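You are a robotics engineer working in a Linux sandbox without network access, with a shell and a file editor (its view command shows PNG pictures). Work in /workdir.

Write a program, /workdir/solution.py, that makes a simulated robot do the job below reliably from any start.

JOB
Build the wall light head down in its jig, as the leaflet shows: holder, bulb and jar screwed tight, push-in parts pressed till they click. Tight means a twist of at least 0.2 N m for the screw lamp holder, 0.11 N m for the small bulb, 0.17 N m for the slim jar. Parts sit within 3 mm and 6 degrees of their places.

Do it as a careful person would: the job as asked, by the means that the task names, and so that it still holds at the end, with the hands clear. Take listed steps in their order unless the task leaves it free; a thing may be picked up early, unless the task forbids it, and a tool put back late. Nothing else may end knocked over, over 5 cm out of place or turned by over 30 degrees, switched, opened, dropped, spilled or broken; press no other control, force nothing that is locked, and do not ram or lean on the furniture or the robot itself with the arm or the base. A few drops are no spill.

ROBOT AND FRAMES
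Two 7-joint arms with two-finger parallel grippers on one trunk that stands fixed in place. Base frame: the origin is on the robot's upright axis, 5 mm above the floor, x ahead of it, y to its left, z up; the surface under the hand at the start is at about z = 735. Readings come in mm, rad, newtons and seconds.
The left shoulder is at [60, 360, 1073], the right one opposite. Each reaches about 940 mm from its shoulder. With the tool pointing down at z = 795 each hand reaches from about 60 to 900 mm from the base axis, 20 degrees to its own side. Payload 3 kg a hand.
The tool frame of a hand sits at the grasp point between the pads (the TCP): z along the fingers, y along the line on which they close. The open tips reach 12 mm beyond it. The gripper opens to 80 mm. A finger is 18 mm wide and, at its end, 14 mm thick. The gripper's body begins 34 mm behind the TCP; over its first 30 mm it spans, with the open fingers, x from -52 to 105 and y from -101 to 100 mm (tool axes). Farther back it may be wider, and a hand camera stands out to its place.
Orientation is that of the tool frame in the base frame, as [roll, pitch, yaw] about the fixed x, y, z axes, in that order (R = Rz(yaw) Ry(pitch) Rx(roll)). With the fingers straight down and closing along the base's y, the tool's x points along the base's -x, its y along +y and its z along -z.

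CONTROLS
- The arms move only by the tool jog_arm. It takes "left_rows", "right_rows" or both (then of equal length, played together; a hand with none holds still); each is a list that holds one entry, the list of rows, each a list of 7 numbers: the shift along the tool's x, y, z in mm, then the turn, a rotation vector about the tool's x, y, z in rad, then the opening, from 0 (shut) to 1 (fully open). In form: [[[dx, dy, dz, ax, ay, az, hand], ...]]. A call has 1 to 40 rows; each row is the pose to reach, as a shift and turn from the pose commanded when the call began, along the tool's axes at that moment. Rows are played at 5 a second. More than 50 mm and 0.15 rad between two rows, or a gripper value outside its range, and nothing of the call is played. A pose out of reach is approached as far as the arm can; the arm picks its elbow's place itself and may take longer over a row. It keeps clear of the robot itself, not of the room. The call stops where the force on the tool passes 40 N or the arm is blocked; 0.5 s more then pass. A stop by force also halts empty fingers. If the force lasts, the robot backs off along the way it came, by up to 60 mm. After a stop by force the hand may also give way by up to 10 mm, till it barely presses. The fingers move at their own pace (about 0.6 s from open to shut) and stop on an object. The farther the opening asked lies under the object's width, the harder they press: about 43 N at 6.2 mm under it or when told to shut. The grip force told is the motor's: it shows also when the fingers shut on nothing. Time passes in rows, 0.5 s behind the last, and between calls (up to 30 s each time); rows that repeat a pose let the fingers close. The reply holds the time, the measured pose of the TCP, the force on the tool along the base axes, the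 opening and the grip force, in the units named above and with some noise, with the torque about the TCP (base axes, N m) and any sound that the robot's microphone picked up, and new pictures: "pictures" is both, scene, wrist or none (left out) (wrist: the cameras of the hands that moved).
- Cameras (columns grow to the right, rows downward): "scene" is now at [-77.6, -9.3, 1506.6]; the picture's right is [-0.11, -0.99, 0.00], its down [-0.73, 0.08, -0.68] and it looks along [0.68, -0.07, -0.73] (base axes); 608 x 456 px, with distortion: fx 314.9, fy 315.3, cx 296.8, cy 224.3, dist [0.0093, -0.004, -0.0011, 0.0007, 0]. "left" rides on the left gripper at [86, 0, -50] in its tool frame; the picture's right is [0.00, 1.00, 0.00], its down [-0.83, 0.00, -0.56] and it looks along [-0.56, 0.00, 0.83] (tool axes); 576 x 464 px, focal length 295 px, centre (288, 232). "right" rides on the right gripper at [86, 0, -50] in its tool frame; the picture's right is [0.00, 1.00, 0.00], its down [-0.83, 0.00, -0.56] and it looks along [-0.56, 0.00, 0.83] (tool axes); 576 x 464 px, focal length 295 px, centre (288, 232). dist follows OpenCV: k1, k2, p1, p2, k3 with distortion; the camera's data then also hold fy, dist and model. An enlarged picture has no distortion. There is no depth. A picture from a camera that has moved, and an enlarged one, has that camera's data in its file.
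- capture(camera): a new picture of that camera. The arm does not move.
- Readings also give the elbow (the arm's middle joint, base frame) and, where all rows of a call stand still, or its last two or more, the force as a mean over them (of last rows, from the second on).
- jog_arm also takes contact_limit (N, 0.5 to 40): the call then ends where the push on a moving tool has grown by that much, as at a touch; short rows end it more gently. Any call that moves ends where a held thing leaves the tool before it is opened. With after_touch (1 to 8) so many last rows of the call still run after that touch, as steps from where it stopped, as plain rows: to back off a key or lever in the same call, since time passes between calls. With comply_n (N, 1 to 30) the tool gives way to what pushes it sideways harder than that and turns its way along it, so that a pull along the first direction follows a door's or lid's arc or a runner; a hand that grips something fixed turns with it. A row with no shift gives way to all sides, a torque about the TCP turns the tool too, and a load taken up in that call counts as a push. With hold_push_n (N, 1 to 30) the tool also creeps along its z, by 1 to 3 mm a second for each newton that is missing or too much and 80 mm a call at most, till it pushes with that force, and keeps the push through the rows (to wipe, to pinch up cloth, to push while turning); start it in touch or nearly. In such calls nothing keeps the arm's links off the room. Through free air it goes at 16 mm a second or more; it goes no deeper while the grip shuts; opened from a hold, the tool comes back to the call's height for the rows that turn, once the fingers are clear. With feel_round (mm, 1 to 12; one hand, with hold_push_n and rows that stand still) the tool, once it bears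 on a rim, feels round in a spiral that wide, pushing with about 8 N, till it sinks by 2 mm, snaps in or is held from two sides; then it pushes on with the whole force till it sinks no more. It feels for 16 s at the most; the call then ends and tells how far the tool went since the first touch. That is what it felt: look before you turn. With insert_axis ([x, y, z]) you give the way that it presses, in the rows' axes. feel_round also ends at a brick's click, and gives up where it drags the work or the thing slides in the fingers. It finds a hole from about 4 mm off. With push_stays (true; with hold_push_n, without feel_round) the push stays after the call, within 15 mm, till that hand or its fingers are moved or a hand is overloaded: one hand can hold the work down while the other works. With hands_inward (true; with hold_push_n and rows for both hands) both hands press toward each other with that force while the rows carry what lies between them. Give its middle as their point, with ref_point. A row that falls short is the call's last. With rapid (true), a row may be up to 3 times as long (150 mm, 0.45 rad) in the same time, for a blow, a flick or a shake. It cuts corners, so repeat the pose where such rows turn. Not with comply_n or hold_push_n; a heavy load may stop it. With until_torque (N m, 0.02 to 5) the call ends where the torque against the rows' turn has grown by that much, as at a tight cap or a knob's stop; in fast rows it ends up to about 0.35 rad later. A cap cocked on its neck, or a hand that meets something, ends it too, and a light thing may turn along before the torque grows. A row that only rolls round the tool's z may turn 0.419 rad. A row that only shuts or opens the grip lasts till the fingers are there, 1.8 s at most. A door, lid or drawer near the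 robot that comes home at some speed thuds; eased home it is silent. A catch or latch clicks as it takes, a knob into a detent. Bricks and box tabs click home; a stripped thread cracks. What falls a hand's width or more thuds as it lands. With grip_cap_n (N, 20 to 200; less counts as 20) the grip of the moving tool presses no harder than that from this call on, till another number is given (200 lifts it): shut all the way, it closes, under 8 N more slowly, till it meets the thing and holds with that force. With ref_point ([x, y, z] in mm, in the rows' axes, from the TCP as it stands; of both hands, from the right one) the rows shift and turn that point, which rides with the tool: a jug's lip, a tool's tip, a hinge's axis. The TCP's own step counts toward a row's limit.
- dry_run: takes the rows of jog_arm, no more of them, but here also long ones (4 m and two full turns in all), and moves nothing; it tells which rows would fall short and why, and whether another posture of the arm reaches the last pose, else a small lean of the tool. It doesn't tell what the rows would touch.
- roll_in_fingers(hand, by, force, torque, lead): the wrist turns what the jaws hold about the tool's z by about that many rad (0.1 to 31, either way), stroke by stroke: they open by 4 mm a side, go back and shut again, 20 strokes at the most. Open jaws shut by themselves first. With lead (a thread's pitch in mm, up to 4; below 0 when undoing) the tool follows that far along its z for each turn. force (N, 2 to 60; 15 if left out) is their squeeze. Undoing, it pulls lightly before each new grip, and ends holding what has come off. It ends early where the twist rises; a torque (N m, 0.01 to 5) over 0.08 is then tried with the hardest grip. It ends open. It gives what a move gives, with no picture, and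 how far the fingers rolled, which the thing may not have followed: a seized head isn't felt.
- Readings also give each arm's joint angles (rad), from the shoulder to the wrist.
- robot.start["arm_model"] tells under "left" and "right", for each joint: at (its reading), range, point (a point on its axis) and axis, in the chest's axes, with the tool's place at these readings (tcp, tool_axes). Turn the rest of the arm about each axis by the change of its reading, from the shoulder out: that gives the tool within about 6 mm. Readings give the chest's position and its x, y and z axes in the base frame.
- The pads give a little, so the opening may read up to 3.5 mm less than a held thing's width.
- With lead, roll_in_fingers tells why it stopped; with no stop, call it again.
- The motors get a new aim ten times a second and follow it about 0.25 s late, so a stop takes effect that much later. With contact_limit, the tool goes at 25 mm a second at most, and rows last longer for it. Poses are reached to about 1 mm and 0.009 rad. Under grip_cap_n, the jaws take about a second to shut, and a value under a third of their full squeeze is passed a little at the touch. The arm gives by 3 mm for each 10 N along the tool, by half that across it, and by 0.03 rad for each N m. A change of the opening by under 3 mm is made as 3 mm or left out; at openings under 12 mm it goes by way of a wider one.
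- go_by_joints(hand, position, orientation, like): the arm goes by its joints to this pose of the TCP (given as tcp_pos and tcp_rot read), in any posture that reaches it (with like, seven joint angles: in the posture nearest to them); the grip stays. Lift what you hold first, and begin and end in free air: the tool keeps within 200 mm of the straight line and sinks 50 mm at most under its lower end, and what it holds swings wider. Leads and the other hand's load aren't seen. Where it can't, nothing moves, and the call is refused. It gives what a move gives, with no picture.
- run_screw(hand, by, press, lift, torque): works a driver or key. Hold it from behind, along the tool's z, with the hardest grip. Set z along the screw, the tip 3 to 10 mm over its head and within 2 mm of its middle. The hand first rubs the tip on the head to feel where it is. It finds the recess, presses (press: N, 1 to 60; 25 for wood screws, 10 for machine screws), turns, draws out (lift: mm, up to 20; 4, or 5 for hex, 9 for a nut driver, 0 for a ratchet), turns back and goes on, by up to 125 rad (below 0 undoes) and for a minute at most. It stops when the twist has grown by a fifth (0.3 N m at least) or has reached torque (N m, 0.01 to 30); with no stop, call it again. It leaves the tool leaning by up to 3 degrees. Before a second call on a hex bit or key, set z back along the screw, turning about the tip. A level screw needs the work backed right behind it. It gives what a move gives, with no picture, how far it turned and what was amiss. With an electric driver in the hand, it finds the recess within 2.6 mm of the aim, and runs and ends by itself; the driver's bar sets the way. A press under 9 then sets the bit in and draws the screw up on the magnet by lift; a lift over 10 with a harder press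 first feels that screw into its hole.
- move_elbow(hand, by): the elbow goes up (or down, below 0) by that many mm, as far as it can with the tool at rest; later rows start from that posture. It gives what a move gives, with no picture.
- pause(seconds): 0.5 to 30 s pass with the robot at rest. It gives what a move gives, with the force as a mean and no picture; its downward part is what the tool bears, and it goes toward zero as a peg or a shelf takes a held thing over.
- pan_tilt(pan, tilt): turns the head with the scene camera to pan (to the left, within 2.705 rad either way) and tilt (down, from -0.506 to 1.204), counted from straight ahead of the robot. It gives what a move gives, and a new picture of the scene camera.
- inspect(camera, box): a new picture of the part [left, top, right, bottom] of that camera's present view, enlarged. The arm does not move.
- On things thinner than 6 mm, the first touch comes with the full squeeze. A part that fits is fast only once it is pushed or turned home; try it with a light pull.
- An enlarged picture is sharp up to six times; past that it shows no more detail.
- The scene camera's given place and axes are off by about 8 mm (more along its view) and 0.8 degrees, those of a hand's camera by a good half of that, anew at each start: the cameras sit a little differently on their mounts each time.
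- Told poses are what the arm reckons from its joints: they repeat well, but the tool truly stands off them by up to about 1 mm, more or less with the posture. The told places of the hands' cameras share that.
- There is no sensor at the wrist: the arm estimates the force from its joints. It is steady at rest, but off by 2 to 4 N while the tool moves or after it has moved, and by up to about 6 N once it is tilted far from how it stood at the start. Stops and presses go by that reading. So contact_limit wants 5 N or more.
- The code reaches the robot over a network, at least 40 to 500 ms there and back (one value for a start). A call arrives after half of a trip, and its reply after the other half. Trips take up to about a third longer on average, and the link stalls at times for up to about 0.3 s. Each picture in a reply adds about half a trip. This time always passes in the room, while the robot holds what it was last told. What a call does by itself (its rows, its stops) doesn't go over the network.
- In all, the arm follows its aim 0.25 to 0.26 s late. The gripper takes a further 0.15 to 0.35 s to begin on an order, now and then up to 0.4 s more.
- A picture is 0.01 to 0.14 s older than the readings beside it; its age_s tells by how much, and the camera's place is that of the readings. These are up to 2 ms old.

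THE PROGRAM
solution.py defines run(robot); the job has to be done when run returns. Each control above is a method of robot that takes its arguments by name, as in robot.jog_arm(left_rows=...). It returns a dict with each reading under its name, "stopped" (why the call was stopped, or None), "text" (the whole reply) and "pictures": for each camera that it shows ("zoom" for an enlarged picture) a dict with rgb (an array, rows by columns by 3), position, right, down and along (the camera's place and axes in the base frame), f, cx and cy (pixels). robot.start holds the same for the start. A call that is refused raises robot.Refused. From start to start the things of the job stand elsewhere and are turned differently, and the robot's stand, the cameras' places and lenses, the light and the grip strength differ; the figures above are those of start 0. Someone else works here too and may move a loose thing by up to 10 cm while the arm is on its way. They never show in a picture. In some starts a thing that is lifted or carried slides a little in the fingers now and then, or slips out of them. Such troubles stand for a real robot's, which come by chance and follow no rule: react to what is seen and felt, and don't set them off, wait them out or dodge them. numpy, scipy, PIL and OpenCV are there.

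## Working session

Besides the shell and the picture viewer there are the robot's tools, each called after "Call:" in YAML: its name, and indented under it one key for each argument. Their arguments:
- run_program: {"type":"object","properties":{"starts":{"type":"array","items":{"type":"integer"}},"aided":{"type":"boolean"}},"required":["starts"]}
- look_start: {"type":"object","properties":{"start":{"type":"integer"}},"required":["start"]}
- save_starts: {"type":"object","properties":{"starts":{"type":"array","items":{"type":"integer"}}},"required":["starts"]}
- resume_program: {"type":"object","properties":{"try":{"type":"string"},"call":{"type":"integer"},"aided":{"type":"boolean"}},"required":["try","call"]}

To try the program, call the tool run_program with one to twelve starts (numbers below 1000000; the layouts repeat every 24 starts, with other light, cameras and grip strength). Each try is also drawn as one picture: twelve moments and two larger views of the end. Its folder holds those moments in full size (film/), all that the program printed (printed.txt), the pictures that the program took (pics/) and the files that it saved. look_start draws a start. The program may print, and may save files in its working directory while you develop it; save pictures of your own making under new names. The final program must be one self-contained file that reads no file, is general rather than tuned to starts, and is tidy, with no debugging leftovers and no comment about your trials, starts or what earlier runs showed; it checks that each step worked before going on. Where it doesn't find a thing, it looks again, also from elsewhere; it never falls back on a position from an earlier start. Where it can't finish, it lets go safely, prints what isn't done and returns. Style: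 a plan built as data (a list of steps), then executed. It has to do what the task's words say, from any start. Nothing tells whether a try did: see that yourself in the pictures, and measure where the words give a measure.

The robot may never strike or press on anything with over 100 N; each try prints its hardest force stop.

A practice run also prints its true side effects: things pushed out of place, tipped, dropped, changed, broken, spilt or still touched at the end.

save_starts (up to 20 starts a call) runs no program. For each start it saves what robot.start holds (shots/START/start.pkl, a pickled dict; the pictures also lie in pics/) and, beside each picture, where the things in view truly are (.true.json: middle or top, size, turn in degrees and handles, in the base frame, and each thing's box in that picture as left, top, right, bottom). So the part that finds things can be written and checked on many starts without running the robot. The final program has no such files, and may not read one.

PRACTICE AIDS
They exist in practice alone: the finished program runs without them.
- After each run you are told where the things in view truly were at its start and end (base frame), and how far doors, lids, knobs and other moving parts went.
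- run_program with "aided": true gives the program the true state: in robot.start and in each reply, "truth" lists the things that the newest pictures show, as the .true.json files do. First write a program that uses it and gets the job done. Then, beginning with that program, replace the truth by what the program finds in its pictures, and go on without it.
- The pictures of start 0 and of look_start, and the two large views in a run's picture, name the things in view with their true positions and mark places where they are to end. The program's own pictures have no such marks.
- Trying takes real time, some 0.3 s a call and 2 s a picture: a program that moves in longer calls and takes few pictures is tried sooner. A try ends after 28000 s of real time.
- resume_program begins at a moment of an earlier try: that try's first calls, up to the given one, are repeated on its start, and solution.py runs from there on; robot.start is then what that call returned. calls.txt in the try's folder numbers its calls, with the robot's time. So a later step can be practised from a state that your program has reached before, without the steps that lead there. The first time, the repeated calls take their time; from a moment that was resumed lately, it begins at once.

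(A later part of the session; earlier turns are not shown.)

```bash
cd /workdir && ls && cat mk.sh && wc -l src/*.py && awk 'length>120' src/*.py | head
```

```text
dev
ed.py
lg
mk.sh
pics
rd
rd-j
runs
shots
solution.py
src
start0
tools_truth.py
tr
tx
v
#!/bin/bash
# mk.sh [LAST] [try step]  -> dev solution.py ; mk.sh final -> clean
cd /workdir
cat src/*.py > solution.py
[ "$1" = final ] && exit
echo "SAVE = True; SKIP = ${SKIP:-0}; LAST = ${1:-99}; RESUME = $([ -n "$2" ] && echo "('$2', $3)" || echo None)" >> solution.py
cat dev/hook.py >> solution.py
[ -n "$2" ] && python3 -c "import pickle;print('call',pickle.load(open('runs/$2/state$3.pkl','rb'))['calls'])"
python3 -c "import solution" && python3 -m pyflakes solution.py 2>/dev/null
true
   100 src/00_head.py
   241 src/10_shape.py
    83 src/20_parts.py
    26 src/25_plan.py
   189 src/30_fit.py
   215 src/35_search.py
    72 src/40_kin.py
   240 src/50_arm.py
   155 src/60_bench.py
   162 src/70_hands.py
   314 src/80_grasp.py
   425 src/90_build.py
  2222 total
```

```bash
cd /workdir && cat src/60_bench.py
```

```text
# ---------------------------------------------------------------- what is where

FIXTURES = {"jig": leeway(10, 0.15, 5, 0.001), "leaflet": leeway(15, 0.15, 4, 0.03),
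            "left board": leeway(15, 0.15, 0.05, 0.0003), "right board": leeway(15, 0.15, 0.05, 0.0003)}
LOOSE = leeway(4, 0.15)
PAIRS = ("disc", "connector")
CRADLED = {"left board": "hood", "right board": "plate"}
TABLE = Shape(Block(WOOD, (250, 1100), (-900, 900), (-60, 0)), step=400)
# From the jig, which stands in the middle of the table: the wall at its left end and the side table at its right end.
SURROUNDINGS = Shape(Block(GREY, (-900, 900), (690, 1200), (0, 1200)),
                     Block(WHITE, (-300, 900), (-1200, -720), (0, 200)), step=900)


class Bench:
    """The table and the things on it, as far as the cameras have shown them."""

    def __init__(self):
        self.things, self.stack = [], []
        self.height = 735.0

    def named(self, *names):
        return [thing for thing in self.things if thing.name in names]

    @property
    def jig(self):
        return self.things[0]

    @property
    def boards(self):
        return self.named("left board", "right board")

    @property
    def surroundings(self):
        return [Thing("surroundings", SURROUNDINGS, pose(jig.place[:3, 3])) for jig in self.named("jig")]

    def besides(self, *things):
        """The table and all that is on it and round it, but for the given things."""
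        return [Thing("table", TABLE, shift(z=self.height)), *self.surroundings,
                *(thing for thing in self.things if thing not in things)]

    def brink(self, point):
        """How far a point lies beyond the nearest platform's edge, the way out over that edge, and its height."""
        edges = [(np.inf, X, 0.0)]
        for platform in self.named(*PLATFORMS):
            local, box = apply(inv(platform.place), point)[:2], platform.shape.boxes[0, :2]
            over = np.concatenate([box[:, 0] - local, local - box[:, 1]])
            edges.append((over.max(), platform.place[:3, :3] @ [-X, -Y, X, Y][over.argmax()], PLATFORMS[platform.name]))
        return min(edges, key=lambda edge: edge[0])

    def teeters(self, part):
        """Whether a part lies on the very edge of a platform, from where it could roll away."""
        beyond, _, rise = self.brink(apply(part.place, part.shape.centre))
        lowest = apply(part.place, part.shape.points)[:, 2].min()
        return (part.shape.round and abs(part.place[2, 2]) < 0.5 and beyond > -min(part.shape.radius / 4, 8)
                and lowest > self.height + rise - 2.5)

    def spots(self):
        """Where parts can be laid down: on the boards, and on the table between them."""
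        on_boards = [apply(board.place, (x, y, 0)) for board in self.boards for x, y in itertools.product(
            *(spread(low + 45, high - 45, 30) for low, high in board.shape.boxes[0, :2]))]
        back, middle, _ = self.jig.middle
        front = min([spot[0] for spot in on_boards], default=back)
        return on_boards, np.array(list(itertools.product(spread(front, back, 30), middle + spread(-180, 180, 30),
                                                          [self.height])))

    def grounds(self, shape, middle, reach, cell):
        """Frames of the surfaces in each cell: the table, a platform, or the slope from its edge down."""
        frames = []
        for x, y in itertools.product(*(at + spread(-far, far, cell) for at, far in zip(middle, reach))):
            beyond, out, rise = self.brink((x, y, self.height))
            if beyond > -cell / 2:
                frames.append(shift(x, y, self.height))
            if beyond < cell / 2:
                frames.append(shift(x, y, self.height + rise))
            elif self.things and len(self.boards) < 2:
                frames.append(shift(x, y, self.height + BOARD))
            if abs(beyond - shape.radius / 3) < (cell + shape.radius) / 2:
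                slope = turn(min(0.4, 0.8 * rise / shape.radius) * np.cross(Z, out))
                frames.append(shift(x, y, self.height + 0.67 * rise) @ slope)
        return np.array(frames)

    def find(self, name, clues, middle, reach, fallen=False, hints=()):
        """Adds the likeliest such thing within reach (along x and y) of middle, if it is likely enough."""
        shape = SHAPES[name]
        cell = np.clip(1.3 * shape.radius, 40, 150)
        for clue in clues:
            clue.leave_out(self.things, self.height)
            if shape.colour == GLASS:
                clue.mark_glass(self.named(*PLATFORMS), self.height)
        if name in CRADLED:
            core = SHAPES[CRADLED[name]].core
            guesses = [shift(*apply(part.place, core)[:2], self.height + BOARD) @ turn(yaw * Z) @ shift(*-core[:2])
                       for part in self.named(CRADLED[name]) for quarter in range(4)
                       for yaw in quarter * PI / 2 + spread(-0.25, 0.25, 0.1)]
        else:
            guesses = candidates(clues, shape, tumbled(shape) if fallen else ATTITUDES[name],
                                 self.grounds(shape, middle, reach, cell), cell, self.things)
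        merit, place = likeliest(clues, name, [*guesses, *hints], self.things, FIXTURES.get(name, LOOSE))
        found = merit > (0.35 if name == "jig" else 0.1 if name in FIXTURES else 0.27)
        if found:
            self.things.append(Thing(name, LEAFLET_STAND if name == "leaflet" else shape, place))
        return found

    def calibrate(self, clues, things, reaches):
        """Finds how the cameras truly sit on the hands, from things seen in many postures; returns how well."""
        views = [clue.view for clue in clues]
        free = {thing: FIXTURES.get(thing.name, LOOSE) for thing in things}
        free.update({view.mount: leeway(8, 0.02) for view in views})
        if max(reaches) < 4:
            free.update({view.slack: SLACK for view in views})
        shares = fit(views, things, free, self.things, reaches)
        self.height = self.jig.place[2, 3]
        return shares[0]

    def pin_down_jig(self, clues):
        """Fits the jig and the cameras to all overviews, from several first guesses if need be."""
        rough = self.jig.place
        for way in (0 * X, X, -X, Y, -Y, Z, -Z):
            self.jig.place = pose(30 * way) @ rough
            for clue in clues:
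                clue.view.mount.place = pose()
            fit([clue.view for clue in clues], [self.jig], {self.jig: FIXTURES["jig"]}, reaches=(30, 24, 18, 14, 10))
            if self.calibrate(clues, [self.jig], (16, 12, 9, 7, 5, 4, 3, 2)) > 0.45:
                return
        raise Trouble("the overviews do not agree on where the jig is")

    def lacks(self, name):
        return len(self.named(name)) < 1 + (name in PAIRS)

    def take_stock(self, clues, names, fallen=False):
        """Looks in the overviews for such things, all round the jig."""
        middle = self.jig.middle
        for name in names:
            area = (middle + 300 * X, (150, 260)) if name == "leaflet" else (middle - 30 * X, (320, 620))
            while self.lacks(name) and self.find(name, clues, *area, fallen):
                pass

    def map_out(self, clues):
        """Calibrates the cameras on the jig and the large parts, then finds all the rest."""
        self.stack = [self.jig]
        self.pin_down_jig(clues)
        self.calibrate(clues, [self.jig], (2, 1.5, 1))
        self.take_stock(clues, ["leaflet", "hood", "left board", "pipe", "plate", "right board", "disc"])
        self.calibrate(clues, self.named("jig", "hood", "pipe", "disc"), (3, 2, 1.5, 1))
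        # Only with its cradle known is it clear which way round the plate stands.
        self.things = [thing for thing in self.things if thing.name != "plate"]
        self.take_stock(clues, ATTITUDES)

    def map_again(self, clues, missing):
        """Finds the loose parts afresh, and the missing one in whatever way it lies."""
        self.things = [thing for thing in self.things if thing in self.stack or thing.name in FIXTURES]
        self.take_stock(clues, ATTITUDES)
        self.take_stock(clues, [missing], fallen=True)
```

```bash
cd /workdir && cat src/00_head.py src/20_parts.py src/25_plan.py
```

```text
"""Builds the wall light head down in its jig, in the order of the leaflet.

Lengths are in mm, angles in rad, and a pose is a 4 x 4 matrix in the base frame.
"""
import itertools
from collections import namedtuple
from contextlib import suppress

import cv2
import numpy as np
from scipy.spatial import ConvexHull
from scipy.spatial.transform import Rotation

cv2.setNumThreads(1)

PI = np.pi
DEG = PI / 180
X, Y, Z = np.eye(3)


class Trouble(Exception):
    """A step did not work out as it was tried."""


class Dropped(Trouble):
    """A part is no longer in the hand."""


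class Stuck(Trouble):
    """Trying again would not help."""


# ---------------------------------------------------------------- poses

def unit(v):
    v = np.asarray(v, float)
    return v / np.maximum(np.linalg.norm(v, axis=-1, keepdims=True), 1e-12)


def norm(v):
    return float(np.linalg.norm(v))


def pose(position=(0, 0, 0), axes=None):
    out = np.eye(4)
    out[:3, 3] = position
    if axes is not None:
        out[:3, :3] = axes[:3, :3]
    return out


def shift(x=0.0, y=0.0, z=0.0):
    return pose((x, y, z))


def turn(vector):
    return pose(axes=cv2.Rodrigues(np.asarray(vector, float))[0])


def turn_about(point, vector):
    return pose(point) @ turn(vector) @ pose(-np.asarray(point))


def rotvec(frame):
    return Rotation.from_matrix(frame[..., :3, :3]).as_rotvec()


def swing(a, b):
    """The shortest rotation vector that takes direction a to direction b."""
    axis = np.cross(a, b)
    return unit(axis) * np.arctan2(norm(axis), np.dot(a, b))


def inv(frame):
    return pose(-frame[:3, :3].T @ frame[:3, 3], frame[:3, :3].T)


def apply(frame, points):
    return np.asarray(points, float) @ frame[:3, :3].T + frame[:3, 3]


def gap(a, b):
    """Distance and angle between two poses."""
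    return norm(a[:3, 3] - b[:3, 3]), norm(rotvec(inv(a) @ b))


def between(a, b, share):
    axes = a @ turn(share * rotvec(inv(a) @ b))
    return pose(a[:3, 3] + share * (b[:3, 3] - a[:3, 3]), axes)


def heading(frame):
    return np.arctan2(frame[1, 0], frame[0, 0])


def wrap(angle, period=2 * PI):
    return (angle + period / 2) % period - period / 2


DOWN = turn(PI * Y)


# ---------------------------------------------------------------- the kit, each part as it stands in the jig

POST = [(0, 18), (4, 18), (4, 96), (2, 98), (0, 98)]
BOARD = 9.0
PLATFORMS = {"jig": 18.0, "left board": BOARD, "right board": BOARD}
SHAPES = {
    "jig": Shape(Block(STEEL, (-80, 100), (-70, 70), (2.3, 10)), Block(WOOD, (-78, 98), (-68, 68), (10, 18)),
                 tube(WHITE, 42.3, 44.4, 18, 58), *fence(WOOD, (-7.4, 7.4), (-7.4, 7.4), (18, 36), 8.8),
                 Lathe(WOOD, POST, (66.8, 39.8)), Lathe(WOOD, POST, (66.8, -39.8)), step=4),
    "leaflet": Shape(Block(WHITE, (0, 3), (-210, 210), (0, 297)), step=12),
    "left board": Shape(Block(WOOD, (-75, 195), (-237, 73), (-BOARD, 0)), tube(WHITE, 42.3, 44.4, 0, 40),
                        tube(WOOD, 7.5, 15, 0, 16, (140, -195)), step=4),
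    "right board": Shape(Block(WOOD, (-234, 36), (-135, 175), (-BOARD, 0)),
                         *fence(WOOD, (0, 12.7), (-51, 51), (0, 20), 8),
                         *fence(WOOD, (-206.6, -191.4), (-112.4, -91.2), (0, 10), 8),
                         *fence(WOOD, (-151.6, -136.4), (-112.4, -91.2), (0, 10), 8),
                         tube(WOOD, 6.1, 13, 0, 11.3, (-84, -100)), tube(WOOD, 3.5, 11, 0, 16, (-24, -100)), step=4),
    "hood": Shape(Lathe(BLACK, [(0, 24), (8, 24), (62, 50), (62, 52), (0, 52)]),
                  Lathe(STEEL, [(0, 52), (4.9, 52), (4.9, 148.5), (3.7, 150), (0, 150)]),
                  Block(BLACK, (-7, 7), (-7, 7), (1.6, 27)), Block(BLACK, (-5.5, 5.5), (-5.5, 5.5), (0, 1.6)),
                  step=2.5),
    "disc": Shape(Lathe(WHITE, [(5.6, 0), (40.5, 0), (41.9, 1.5), (41.9, 4.6), (40.5, 6), (13, 6), (13, 20),
                                (6.8, 20), (5.6, 19)]), marks=[Mark(5.6, 19)]),
    "spacer": Shape(Lathe(GREY, [(6.8, 0), (9.95, 0), (9.95, 44), (6.8, 44), (5.6, 43), (5.6, 1)]),
                    marks=[Mark(5.6, 43)], step=1.5),
    "lid": Shape(Lathe(BRASS, [(6.2, 0.2), (25.9, 0.2), (25.9, 15), (24, 15), (23, 14), (23, 3), (6.2, 3)]),
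                 marks=[Mark(23, 14), Mark(22.9, 3.6), Mark(6.2, 3), Mark(6.2, 0.2, (0, -1)), Mark(25.9, 3, (1, 0))]),
    "holder": Shape(Lathe(WHITE, [(6.7, 0.1), (13.5, 0.1), (13.5, 36.9), (8.8, 36.9), (7.3, 35.5), (7.3, 18),
                                  (5.3, 18), (5.3, 1.5)]), step=1.5,
                    marks=[Mark(7.3, 35.5), Mark(8.8, 36.9), Mark(5.3, 1.5, (0, -1)), Mark(13.5, 13.85, (1, 0))]),
    "sleeve": Shape(Lathe(RED, [(15.3, 0.1), (18, 0.1), (18, 21.9), (15.3, 21.9), (14.2, 21), (14.2, 1)])),
    "pipe": Shape(tube(BLACK, 42.9, 44.9, 0, 110), *fence(BLACK, (49.4, 89.3), (-32.3, 32.3), (0, 40), 2.7),
                  Block(BLACK, (43, 47), (-35, 35), (0, 40)), Block(BLACK, (49.4, 89.3), (-32.3, 32.3), (0, 22)),
                  *both_sides(BLACK, (89, 92), (35, 41), (0, 37)), *both_sides(BLACK, (28, 43), (32, 35), (0, 40)),
                  *both_sides(BLACK, (37, 43), (22, 32), (0, 40)),
                  Block(WHITE, (49.4, 61.2), (-32.3, 32.3), (22, 32)),
                  Block(WHITE, (75.8, 89.3), (-32.3, 32.3), (22, 32)),
                  Block(WHITE, (61.2, 75.8), (-4.7, 4.7), (22, 32)),
                  *both_sides(WHITE, (61.2, 75.8), (25.3, 32.3), (22, 32)), step=3),
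    "connector": Shape(Block(WHITE, (-7, 7), (-10, 10), (2, 31)), Block(WHITE, (-5.8, 5.8), (-8.8, 8.8), (0, 2)),
                       *both_sides(ORANGE, (-5, 5), (1.2, 8), (31, 34)), step=1.2),
    "cover": Shape(Block(BLACK, (-22, 22), (-35, 35), (6, 28.1)), *both_sides(BLACK, (-18, 18), (30, 32), (0, 6)),
                   Lathe(BLACK, [(6.1, 28.1), (9.4, 28.1), (9.4, 40), (7.1, 40), (6.1, 39.2)], (0, -14)),
                   marks=[Mark(3.4, 28.1, at=(11, 19))]),
    "grommet": Shape(Lathe(GREY, [(0, 0), (4.6, 0), (5.8, 1.2), (5.8, 9), (9, 9), (9, 19), (5, 26), (0, 26)]), step=1),
    "plate": Shape(Block(BLACK, (9, 12), (-50, 50), (0, 100)), Block(BLACK, (-12, 9), (9, 29), (63, 68)),
                   *both_sides(BLACK, (1.8, 9), (42, 46), (0, 40)), *both_sides(BLACK, (1.8, 4.9), (36.5, 42), (0, 40)),
                   marks=[Mark(3.8, 68, at=(-3, 19))], step=3),
    "pin": Shape(Lathe(WHITE, [(0, 0), (1.8, 0), (3, 1.2), (3, 15), (7, 15), (7, 27), (6, 28), (0, 28)]), step=1),
    "bulb": Shape(Lathe(STEEL, [(0, 0), (3, 0), (6.7, 5), (6.7, 20), (0, 20)]),
                  Lathe(WHITE, [(0, 20), (8.3, 20), (15.6, 36), (15.6, 48), (14.8, 52.5), (11.5, 57.5), (6.2, 61),
                                (0, 62)]), step=1.5),
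    "jar": Shape(Lathe(GLASS, [(0, 0), (21.3, 0), (21.3, 15), (26, 22), (26, 93), (24, 95), (0, 95)])),
    "collar": Shape(Lathe(BLACK, [(39, 0), (41, 0), (42.4, 2), (42.4, 7), (47, 7), (47, 10.3), (30, 10.3), (30, 24.6),
                                  (27.2, 24.6), (27.2, 7.5), (39, 7.5)])),
}
LEAFLET_STAND = Shape(Block(WHITE, (-8, 150), (-220, 220), (-12, 302)), step=12)

# How things may lie about, in the order in which they are looked for.
UPRIGHT, FLAT, UPSIDE_DOWN = pose(), turn(PI / 2 * X), turn(PI * X)
ATTITUDES = {
    "jig": [UPRIGHT], "leaflet": [turn(0.51 * Y)], "hood": [UPRIGHT], "pipe": [UPRIGHT], "left board": [UPRIGHT],
    "right board": [UPRIGHT], "plate": [UPRIGHT], "disc": [UPRIGHT], "collar": [UPRIGHT], "cover": [UPRIGHT],
    "lid": [UPRIGHT], "sleeve": [UPRIGHT, FLAT], "bulb": [UPRIGHT, turn(78 * DEG * X)], "holder": [UPRIGHT, FLAT],
    "spacer": [UPRIGHT, FLAT], "connector": [UPRIGHT, FLAT, turn(PI / 2 * Y)],
    "grommet": [UPRIGHT, FLAT], "pin": [UPRIGHT, FLAT, UPSIDE_DOWN], "jar": [UPRIGHT, FLAT],
}
TWO_ENDED = ("spacer", "sleeve")
# The least turn about its axis after which a part is the same, and the least after which it looks much the same.
SYMMETRY = {"hood": PI / 2, "connector": PI}
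LIKENESS = {"pipe": 8 * DEG, "connector": PI / 4, "cover": PI / 2, "plate": PI}


def twins(thing, upturned=True):
    """The poses in which a thing looks much as it does in its present one."""
    whole = SYMMETRY.get(thing.name, 2 * PI)
    least = LIKENESS.get(thing.name, whole)
    turns = [spin * Z for spin in np.arange(least, whole - 0.01, least)]
    if upturned and thing.name not in TWO_ENDED:
        turns += [PI * X, PI * Y] if thing.name in ("cover", "plate") else [PI * X]
    return [thing.place @ turn_about(thing.shape.core, vector) for vector in turns]


# ---------------------------------------------------------------- the plan

# The part goes to the point at of its host. It is lined up at each of the offsets via on the way there, engages at
# the height entry, may be let go to slide the last fall by itself, and is pushed or screwed home over the last bite.
Step = namedtuple("Step", "part host at via entry fall bite torque lead", defaults=[0, 0, 0, 0])
PLAN = [
    Step("hood", "jig", (0, 0, 18.3), [(0, 0, 47)], 17.7),
    Step("disc", "hood", (0, 0, 52), [(0, 0, 107)], 98, fall=50),
    Step("spacer", "hood", (0, 0, 72), [(0, 0, 86)], 78, fall=6),
    Step("disc", "hood", (0, 0, 116), [(0, 0, 43)], 34, fall=3),
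    Step("lid", "hood", (0, 0, 136), [(0, 0, 22)], 14, fall=3),
    Step("holder", "hood", (0, 0, 139), [(0, 0, 20)], 11, bite=10, torque=0.2, lead=1.5),
    Step("sleeve", "holder", (0, 0, 0), [(0, 0, 45)], 37, fall=28),
    Step("pipe", "hood", (0, 0, 52), [(0, 0, 130), (0, 0, 80)], 70, fall=10),
    Step("connector", "pipe", (68.5, 15, 22), [(5, 0, 22)], 10, fall=6, bite=4),
    Step("connector", "pipe", (68.5, -15, 22), [(5, 0, 22)], 10, fall=10, bite=4),
    Step("cover", "pipe", (69.4, 0, 34), [(16, 0, 33), (0, 0, 27)], 6, fall=3, bite=4),
    Step("grommet", "cover", (0, -14, 31), [(0, 0, 17)], 9, bite=6),
    Step("plate", "pipe", (83.3, 0, 0), [(3, 0, 68), (3, 0, 45)], 37, fall=3),
    Step("pin", "plate", (-3, 19, 53), [(0, 0, 23)], 15, fall=9, bite=8),
    Step("bulb", "holder", (0, 0, 18), [(0, 0, 27)], 19, bite=12, torque=0.11, lead=2.8),
    Step("jar", "lid", (0, 0, 3), [(0, 0, 88), (0, 0, 32)], 12, bite=10, torque=0.17, lead=3),
    Step("collar", "pipe", (0, 0, 103), [(0, 0, 86)], 72, fall=28, bite=6),
]
```

```bash
cd /workdir && cat src/90_build.py
```

```text
# ---------------------------------------------------------------- building

OTHER_POSTURE = leeway(0.7, 0.002)
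IN_HAND = leeway(4, 0.12)
SEEN, CLEARLY_SEEN = 0.4, 0.55
NUDGES = [UPRIGHT] + [pose(1.2 * outward(bearing, 0)) for bearing in ALL_ROUND[::4]]
TWISTS = [turn(angle * DEG * Z) for angle in sorted(range(-40, 50, 5), key=abs) if angle]


def ball_round(thing):
    return thing.middle, thing.shape.radius + 12


class Builder:
    """Carries out the steps of the plan."""

    def __init__(self, robot):
        self.rig, self.bench = Rig(robot), Bench()
        self.hands = Hands(self.rig, self.bench)
        self.origin = None  # where the part in hand was taken from

    def home(self, step):
        """Where the part of a step is to end: on its host, and turned as the jig is unless the host sets that."""
        hosts = [thing.place for thing in self.bench.stack if thing.name == step.host]
        host = hosts[0] if hosts else self.home(next(other for other in PLAN if other.part == step.host))
        home = host @ shift(*step.at)
        return home @ turn(heading(inv(home) @ self.bench.jig.place) * Z) if step.host == "hood" else home

    def aim(self, step, part, offset=(0, 0, 0)):
        """The pose at home, or at an offset from there, that is nearest to how the part is turned now."""
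        home = self.home(step) @ shift(*offset)
        spin = heading(inv(home) @ part.place)
        return home @ turn((spin if part.shape.round else spin - wrap(spin, SYMMETRY.get(part.name, 2 * PI))) * Z)

    def planner(self, step, part, foresight=False):
        """With foresight, the planner reckons with the stack as it will stand when the step's turn comes."""
        earlier = PLAN[len(self.bench.stack) - 1:PLAN.index(step)] if foresight else []
        coming = [Thing(other.part, SHAPES[other.part], self.home(other)) for other in earlier]
        return Planner(self.hands, part, self.home(step), step, self.bench.besides(part) + coming)

    def measure(self, part, views, guesses=(), play=LOOSE, stack=()):
        """Fits a part, and the stack if given, to close-ups; returns the share of its outline found.

        The result holds for the hand that took the last view, in the posture that it had then.
        """
        others, scores = [thing for thing in self.bench.things if thing is not part], []
        free = {view.slack: SLACK if view.slack is views[-1].slack else OTHER_POSTURE for view in views}
        if part.name == "hood":  # its small square foot shows too little of how it is turned
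            play = np.append(play[:5], 0.001)
        for place in [part.place, *guesses]:
            guess = part.at(place)
            share, = fit(views, [guess], {**free, guess: play}, others, (5, 3.5, 2.5, 1.7, 1.2, 0.8))
            scores.append(((share + orange_found(views, guess)) * (1 if scores else 1.03), guess.place))
            for slack in free:
                slack.place = pose()
        part.place, free[part] = max(scores, key=lambda entry: entry[0])[1], play
        for first, thing in enumerate(stack):
            if thing.name == "jig":
                free[tuple(stack)] = leeway(1.5, 0.01, 0.7, 0.001)
            elif thing.name in ("hood", "pipe"):
                free[tuple(stack[first:])] = leeway(0.6, 0.01, 0.1, 0.003)
        return fit(views, [part, *stack], free, others, (2.5, 1.7, 1.2, 0.8, 0.6))[0]

    def study(self, part):
        """Looks at a loose part closely from three sides; tells whether it is there."""
        arm = self.hands.nearer(part.middle)
        self.hands.park(arm.other)
        arm.opening = WIDEST
        for board in self.bench.named("left board") if part.name == "hood" else ():
            part.place = part.place @ turn(heading(inv(part.place) @ board.place) * Z)
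        share = self.measure(part, self.hands.close_ups(arm, part, 3), twins(part))
        if part.name in TWO_ENDED and part.place[2, 2] < 0:
            part.place = part.place @ turn_about(part.shape.middle, PI * X)
        if part.shape.round:
            part.place = part.place @ turn(np.arctan2(part.place[2, 1], part.place[2, 0]) * Z)
        return share > SEEN

    def loose(self, name):
        return [thing for thing in self.bench.named(name) if thing not in self.bench.stack]

    def look_round(self, step, part):
        """Looks for a part round the place where it was last, and on the way to its home."""
        self.bench.things.remove(part)
        arm, clues = self.hands.nearer(part.middle), []
        arm.opening = WIDEST
        for bearing in (0, 1.2, 2.4, -1.2, -2.4):
            eye = np.array([*part.middle[:2], self.bench.height + 330]) - 120 * outward(bearing, 0)
            clues += self.hands.overview(arm, eye, bearing, 0.2)
        hints = [self.home(step) @ shift(z=z) for z in np.linspace(0, step.entry, 4)]
        if clues:
            self.bench.find(part.name, clues, part.middle, (200, 200), True, hints)

    def locate(self, step, rank):
        """A loose part for a step, freshly measured; of two, the one that ranks first."""
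        surveys = 0
        for _ in range(6):
            if not self.loose(step.part) and surveys < 2:
                surveys += 1
                self.bench.map_again(self.hands.survey(), step.part)
            parts = self.loose(step.part)
            if len(parts) > 1:
                parts.sort(key=rank)
            if parts and self.study(parts[0]):
                return parts[0]
            if parts:
                self.look_round(step, parts[0])
        raise Stuck(f"the {step.part} was not found")

    def take(self, arm, part, grasp, opening, skew=UPRIGHT, views=()):
        """Closes a hand on a part, after a last look at it."""
        arm.opening = min(max(opening + 10, 45), WIDEST)
        ready = part.place @ grasp.tool @ skew @ shift(z=-READY)
        self.hands.travel(arm, ready)
        play = leeway(2, 0.05) if views else leeway(1.5, 0.03, 0.4, 0.01)
        if self.measure(part, [*views, *arm.close_ups(ball_round(part))], play=play) < 0.8 * SEEN:
            raise Trouble(f"the {part.name} is no longer where it was")
        arm.opening, goal = opening, part.place @ grasp.tool @ skew
        arm.creep(goal @ shift(z=-24), goal[:3, 2])
        if arm.probe(goal) < 4:
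            if self.rig.state["stopped"]:
                arm.line(arm.aim @ shift(z=-2))
            arm.grip(0)
            if max(grasp.width - 5, 0.8) < arm.width < grasp.width + 2.5:
                part.place = goal @ inv(grasp.tool)
                arm.held, arm.held_width = part, grasp.width
                return
            arm.grip(opening)
        arm.line(ready, 12)
        raise Trouble(f"the fingers did not close on the {part.name} as they should")

    def pick_up(self, way, part):
        arm, self.origin = way.arm, part.place
        self.take(arm, part, *way.detail)
        arm.line(shift(z=READY) @ arm.aim if part.place[2, 2] > 0.98 else arm.aim @ shift(z=-READY), 9)

    def push_aside(self, way, part):
        arm = way.arm
        arm.grip(0)
        self.hands.travel(arm, way.tool @ shift(z=-READY))
        if arm.probe(way.tool) < 4:
            short = arm.probe(pose(way.detail) @ way.tool, force=10)
            part.place = pose(max(SHOVE - short, 0) * unit(way.detail)) @ part.place
        arm.line(pose(-4 * unit(way.detail)) @ arm.aim @ shift(z=-READY), 9)

    def let_go(self, arm, spare, back):
        """Opens the fingers a little and draws the hand back by the given shift."""
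        arm.held = None
        arm.grip(max(arm.held_width + spare, arm.width))
        arm.play(divide(arm.aim, pose(back) @ arm.aim, 12))

    def measure_held(self, arm, views, stack=()):
        """Finds how a part sits in a hand, where it may have turned or slid; one side alone tells less of that."""
        part, expected = arm.held, arm.held.place
        sides = {view.slack for view in views if len(view.contour(part, stack, 60)[0]) > 7}
        if self.measure(part, views, [], IN_HAND if len(sides) > 1 else leeway(0.3, 0.015), stack) > CLEARLY_SEEN:
            return
        middle = apply(arm.pose, 6 * Z)
        guesses = [change @ expected for axis in arm.pose[:3, :3].T for size in (-2, -1, 1, 2)
                   for change in (turn_about(middle, 0.25 * size * axis), pose(5 * size * axis))]
        if self.measure(part, views, guesses, IN_HAND, stack) < 0.8 * SEEN:
            part.place = expected
            raise Trouble(f"the {part.name} does not show in the hand")

    def pass_on(self, way):
        """Gives a part to the other hand, which takes it as the step needs."""
        giver, taker, part = way.arm, way.arm.other, way.arm.held
        self.hands.travel(giver, way.tool)
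        taker.opening = WIDEST
        views = self.hands.close_ups(taker, part, 1, giver.close_ups(ball_round(part)))
        planned = giver.hold
        self.measure_held(giver, views)
        if np.less(gap(planned, giver.hold), (2.2, 0.06)).all():
            self.take(taker, part, way.detail, way.detail.width + 2 * min(way.detail.spare, 6), views=views)
            self.let_go(giver, 8, -60 * giver.aim[:3, 2])

    def lay_down(self, way):
        self.hands.travel(way.arm, shift(z=25) @ way.tool)
        way.arm.probe(shift(z=-1) @ way.tool, force=6)
        self.let_go(way.arm, 10, -50 * way.tool[:3, 2])

    def balls(self, part):
        foot = max(part.shape.high[:2] - part.shape.low[:2]) / 2
        return (apply(part.place, part.shape.middle * (1, 1, 0.3)), foot + 18), (part.middle, part.shape.radius + 50)

    def line_up(self, step, arm, offset):
        """Brings the held part to an offset from its home, as both cameras show it."""
        part = arm.held
        for _ in range(4):
            views = arm.other.close_ups(*self.balls(part)) + arm.close_ups(*self.balls(part))
            self.measure_held(arm, views, self.bench.stack)
            goal = self.aim(step, part, offset)
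            if np.less(gap(part.place, goal), (2.5, 0.04)).all():
                return
            arm.line(goal @ arm.hold, 8)

    def lower(self, step, arm, early):
        """Lowers the held part gently; where it catches, tries again close by. Tells whether it met its seat."""
        aim, height = self.aim(step, arm.held), step.entry
        deep_enough = max(step.bite, 2, early + min((step.entry - early) / 8, 2))
        for nudge in NUDGES + TWISTS * (step.part == "hood"):
            goal = aim @ nudge @ arm.hold
            arm.creep(shift(z=height + 0.5) @ goal, -Z)
            for force in (7, 9, 9, 9, 9):
                arm.probe(shift(z=early - 0.7 if early else -3) @ goal, force)
                before, height = height, self.offset(step, arm.held)[2, 3]
                if height < deep_enough:
                    return height > -2.2 or self.rig.fastened
                if force > 7 and height > before - 0.7:
                    break
        return False

    def insert(self, way, step):
        """Lines the held part up over its home, lowers it, and fastens it if the grasp allows that."""
        arm, part, early = way.arm, way.arm.held, way.detail
        self.hands.travel(arm, pose(self.home(step)[:3, :3] @ step.via[0] + 10 * Z) @ way.tool)
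        foot = part.shape.points[part.shape.points[:, 2] < 12]
        arm.other.opening = WIDEST
        self.hands.watch(arm.other, apply(part.place, np.vstack([foot, foot - 14 * Z])), [arm.eye],
                         arm.body(way.tool) + arm.body(shift(z=60) @ arm.pose))
        self.line_up(step, arm, step.via[0])
        above = arm.aim
        for offset in step.via[1:]:
            arm.probe(self.aim(step, part, offset) @ arm.hold)
            self.line_up(step, arm, offset)
        if not self.lower(step, arm, early):
            arm.line(above, 8)
            raise Trouble(f"the {part.name} did not find its seat")
        self.bench.stack.append(part)
        arm.held = None
        if step.torque and arm.pose[2, 2] < -0.995:
            self.screw(step, arm)
        elif step.bite and not step.torque and not early:
            self.press(step, arm)
        self.let_go(arm, 4, -50 * arm.aim[:3, 2])

    def offset(self, step, part):
        return inv(self.aim(step, part)) @ part.place

    def is_within(self, step, part, height, angle):
        """Whether a part is on the way into its home, and off it by no more than that."""
        offset = self.offset(step, part)
        return norm(offset[:2, 3]) < 3.5 and abs(offset[2, 3]) < height and norm(rotvec(offset)) < angle

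    def press(self, step, arm):
        """Presses ever harder till the part clicks."""
        for force in (15, 24, 33):
            if not self.rig.fastened:
                arm.probe(shift(z=-force - step.bite) @ arm.aim, force, 2)

    def roll(self, arm, **options):
        reply = self.rig.call("roll_in_fingers", hand=arm.name, **options)
        arm.opening = arm.width
        return reply.get("fingers rolled", 0)

    def screw(self, step, arm):
        """Turns a part till it is tight, with a twist well over the least one.

        A part that is tight too soon has jammed on its thread, and is undone and started afresh.
        """
        self.hands.park(arm.other)
        rolled = 0
        for _ in range(8):
            if self.rig.fastened:
                self.roll(arm, by=-6, force=40, torque=2 * step.torque, lead=-step.lead)
                arm.grip(0)
                arm.probe(shift(z=-step.entry) @ arm.aim)
                self.rig.fastened, rolled = False, 0
            rolled += self.roll(arm, by=30, force=20, torque=1.35 * step.torque, lead=step.lead)
            if self.rig.fastened and rolled > 2.5:
                return
        self.rig.fastened = False

    def screw_home(self, way, step, part):
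        self.take(way.arm, part, way.detail, way.detail.width + 8)
        way.arm.held = None
        self.screw(step, way.arm)
        self.let_go(way.arm, 4, 50 * Z)

    def press_home(self, way, step):
        arm = way.arm
        arm.grip(way.detail.width)
        self.hands.travel(arm, shift(z=12) @ way.tool)
        arm.probe(shift(z=-step.entry) @ way.tool)
        self.press(step, arm)
        arm.play(divide(arm.aim, shift(z=30) @ way.tool, 12))

    def is_home(self, step, part):
        """Looks from two sides whether a part in the stack sits where it should."""
        part.place, views = self.aim(step, part), []
        for arm in sorted(self.rig.arms, key=lambda arm: norm(arm.eye - part.middle)):
            arm.opening = WIDEST
            self.hands.watch(arm, apply(part.place, part.shape.points), [view.camera[:3, 3] for view in views])
            views += arm.close_ups(*self.balls(part))
        guesses = [part.place @ shift(z=z) for z in np.arange(6, step.entry + 6, 8)]
        share = self.measure(part, views, guesses, leeway(2, 0.05, 4, 0.03), self.bench.stack[:-1])
        if share < 0.8 * SEEN:
            self.bench.stack.remove(part)
            raise Trouble(f"the {part.name} does not show in its place")
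        seated = self.is_within(step, part, 3 if self.rig.fastened and not step.torque else 2.2, 0.085)
        if seated and self.rig.fastened:
            part.place = self.aim(step, part)
        return seated

    def attempt(self, act, way, *details):
        """Acts in a way, if there is one; a way that goes wrong is shunned afterwards."""
        if np.isinf(way.cost):
            return False
        try:
            act(way, *details)
        except Trouble:
            way.arm.shunned.append(way.tool)
            raise
        return True

    def put_away(self, step, arm):
        """Lays a held part on a free spot, or else back where it came from."""
        way = self.planner(step, arm.held, True).put_down(arm, Grasp(arm.hold, arm.held_width))
        return self.attempt(self.lay_down, cheapest([way, Way(200, arm, self.origin @ arm.hold, None)]))

    def advance(self, step, count):
        """Does the next thing that a step needs, after which the stack holds count things; tells when all is done."""
        arm = next((arm for arm in self.rig.arms if arm.held), None)
        if arm:
            planner, grasp = self.planner(step, arm.held), Grasp(arm.hold, arm.held_width)
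            acted = (self.attempt(self.insert, planner.delivery(arm, grasp), step)
                     or self.attempt(self.pass_on, planner.hand_over(arm, grasp)) or self.put_away(step, arm))
        elif len(self.bench.stack) < count:
            part = self.locate(step, lambda part: self.planner(step, part).best_pick().cost)
            if self.is_within(step, part, step.entry - 1, 0.15):
                self.bench.stack.append(part)
                return False
            planner = self.planner(step, part)
            acted = (self.attempt(self.pick_up, planner.best_pick(), part)
                     or self.attempt(self.push_aside, planner.shove(), part))
        else:
            part = self.bench.stack[-1]
            if self.is_home(step, part) and (self.rig.fastened or not step.bite):
                return True
            planner = self.planner(step, part)
            if step.torque:
                straight = [grasp for grasp in GRASPS[part.name] if grasp.tool[2, 2] < -0.999]
                acted = self.attempt(self.screw_home, planner.finishing(straight), step, part)
            else:
                acted = self.attempt(self.press_home, planner.finishing(PRESSES[part.name]), step)
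        if not acted:
            raise Trouble(f"no hand can get at the {step.part}")
        return False

    def recover(self, step, trouble, count):
        """Looks for a part that has fallen, and lays down one that keeps giving trouble, to take it anew."""
        for arm in self.rig.arms:
            if arm.held and isinstance(trouble, Dropped):
                part, arm.held = arm.held, None
                self.look_round(step, part)
            elif arm.held and count % 4 == 0:
                self.put_away(step, arm)

    def persist(self, step, advance):
        """Calls advance till it tells that all is done, and recovers from what goes wrong in between."""
        self.rig.fastened, trouble, count = False, None, 0
        for arm in self.rig.arms:
            arm.shunned = []
        for _ in range(30):
            try:
                if trouble:
                    self.recover(step, trouble, count)
                trouble = None
                self.hands.ease_arms()
                if advance():
                    return
            except Trouble as new:
                trouble, count = new, count + 1
                if count > 10 or isinstance(trouble, Stuck):
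                    raise
        raise Stuck(f"the {step.part} does not go home")

    def carry_out(self, step):
        count = len(self.bench.stack) + 1
        self.persist(step, lambda: self.advance(step, count))

    def is_safe(self, step, part):
        """Whether a part can wait where it is: it won't roll off an edge, and the stack won't hem it in."""
        if self.bench.teeters(part):
            return False
        return (norm((part.middle - self.bench.jig.middle)[:2]) > 170
                or self.planner(step, part, True).best_pick().cost <= self.planner(step, part).best_pick().cost + 4)

    def make_safe(self, step):
        """Does the next thing to move a part to a safe spot; tells when it is there."""
        arm = next((arm for arm in self.rig.arms if arm.held), None)
        if arm:
            return self.put_away(step, arm)
        part = self.locate(step, lambda part: self.is_safe(step, part))
        return self.is_safe(step, part) or not self.attempt(self.pick_up, self.planner(step, part).best_pick(), part)

    def look_about(self):
        self.hands.find_jig()
        self.bench.map_out(self.hands.survey())

    def tidy_up(self):
        for step in PLAN:
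            if not all(self.is_safe(step, part) for part in self.loose(step.part)):
                self.persist(step, lambda: self.make_safe(step))


def run(robot):
    builder, steps = Builder(robot), list(PLAN)
    try:
        builder.look_about()
        builder.tidy_up()
        while steps:
            builder.carry_out(steps[0])
            del steps[0]
        print("The wall light is built.")
    except Trouble as trouble:
        print(f"Stopped, as {trouble}. Not done: {', '.join(step.part for step in steps)}.")
    for arm in builder.rig.arms:
        try:
            if arm.held:
                builder.put_away(steps[0], arm)
            builder.hands.park(arm)
        except Trouble as trouble:
            print(f"The {arm.name} hand is not clear, as {trouble}.")
```

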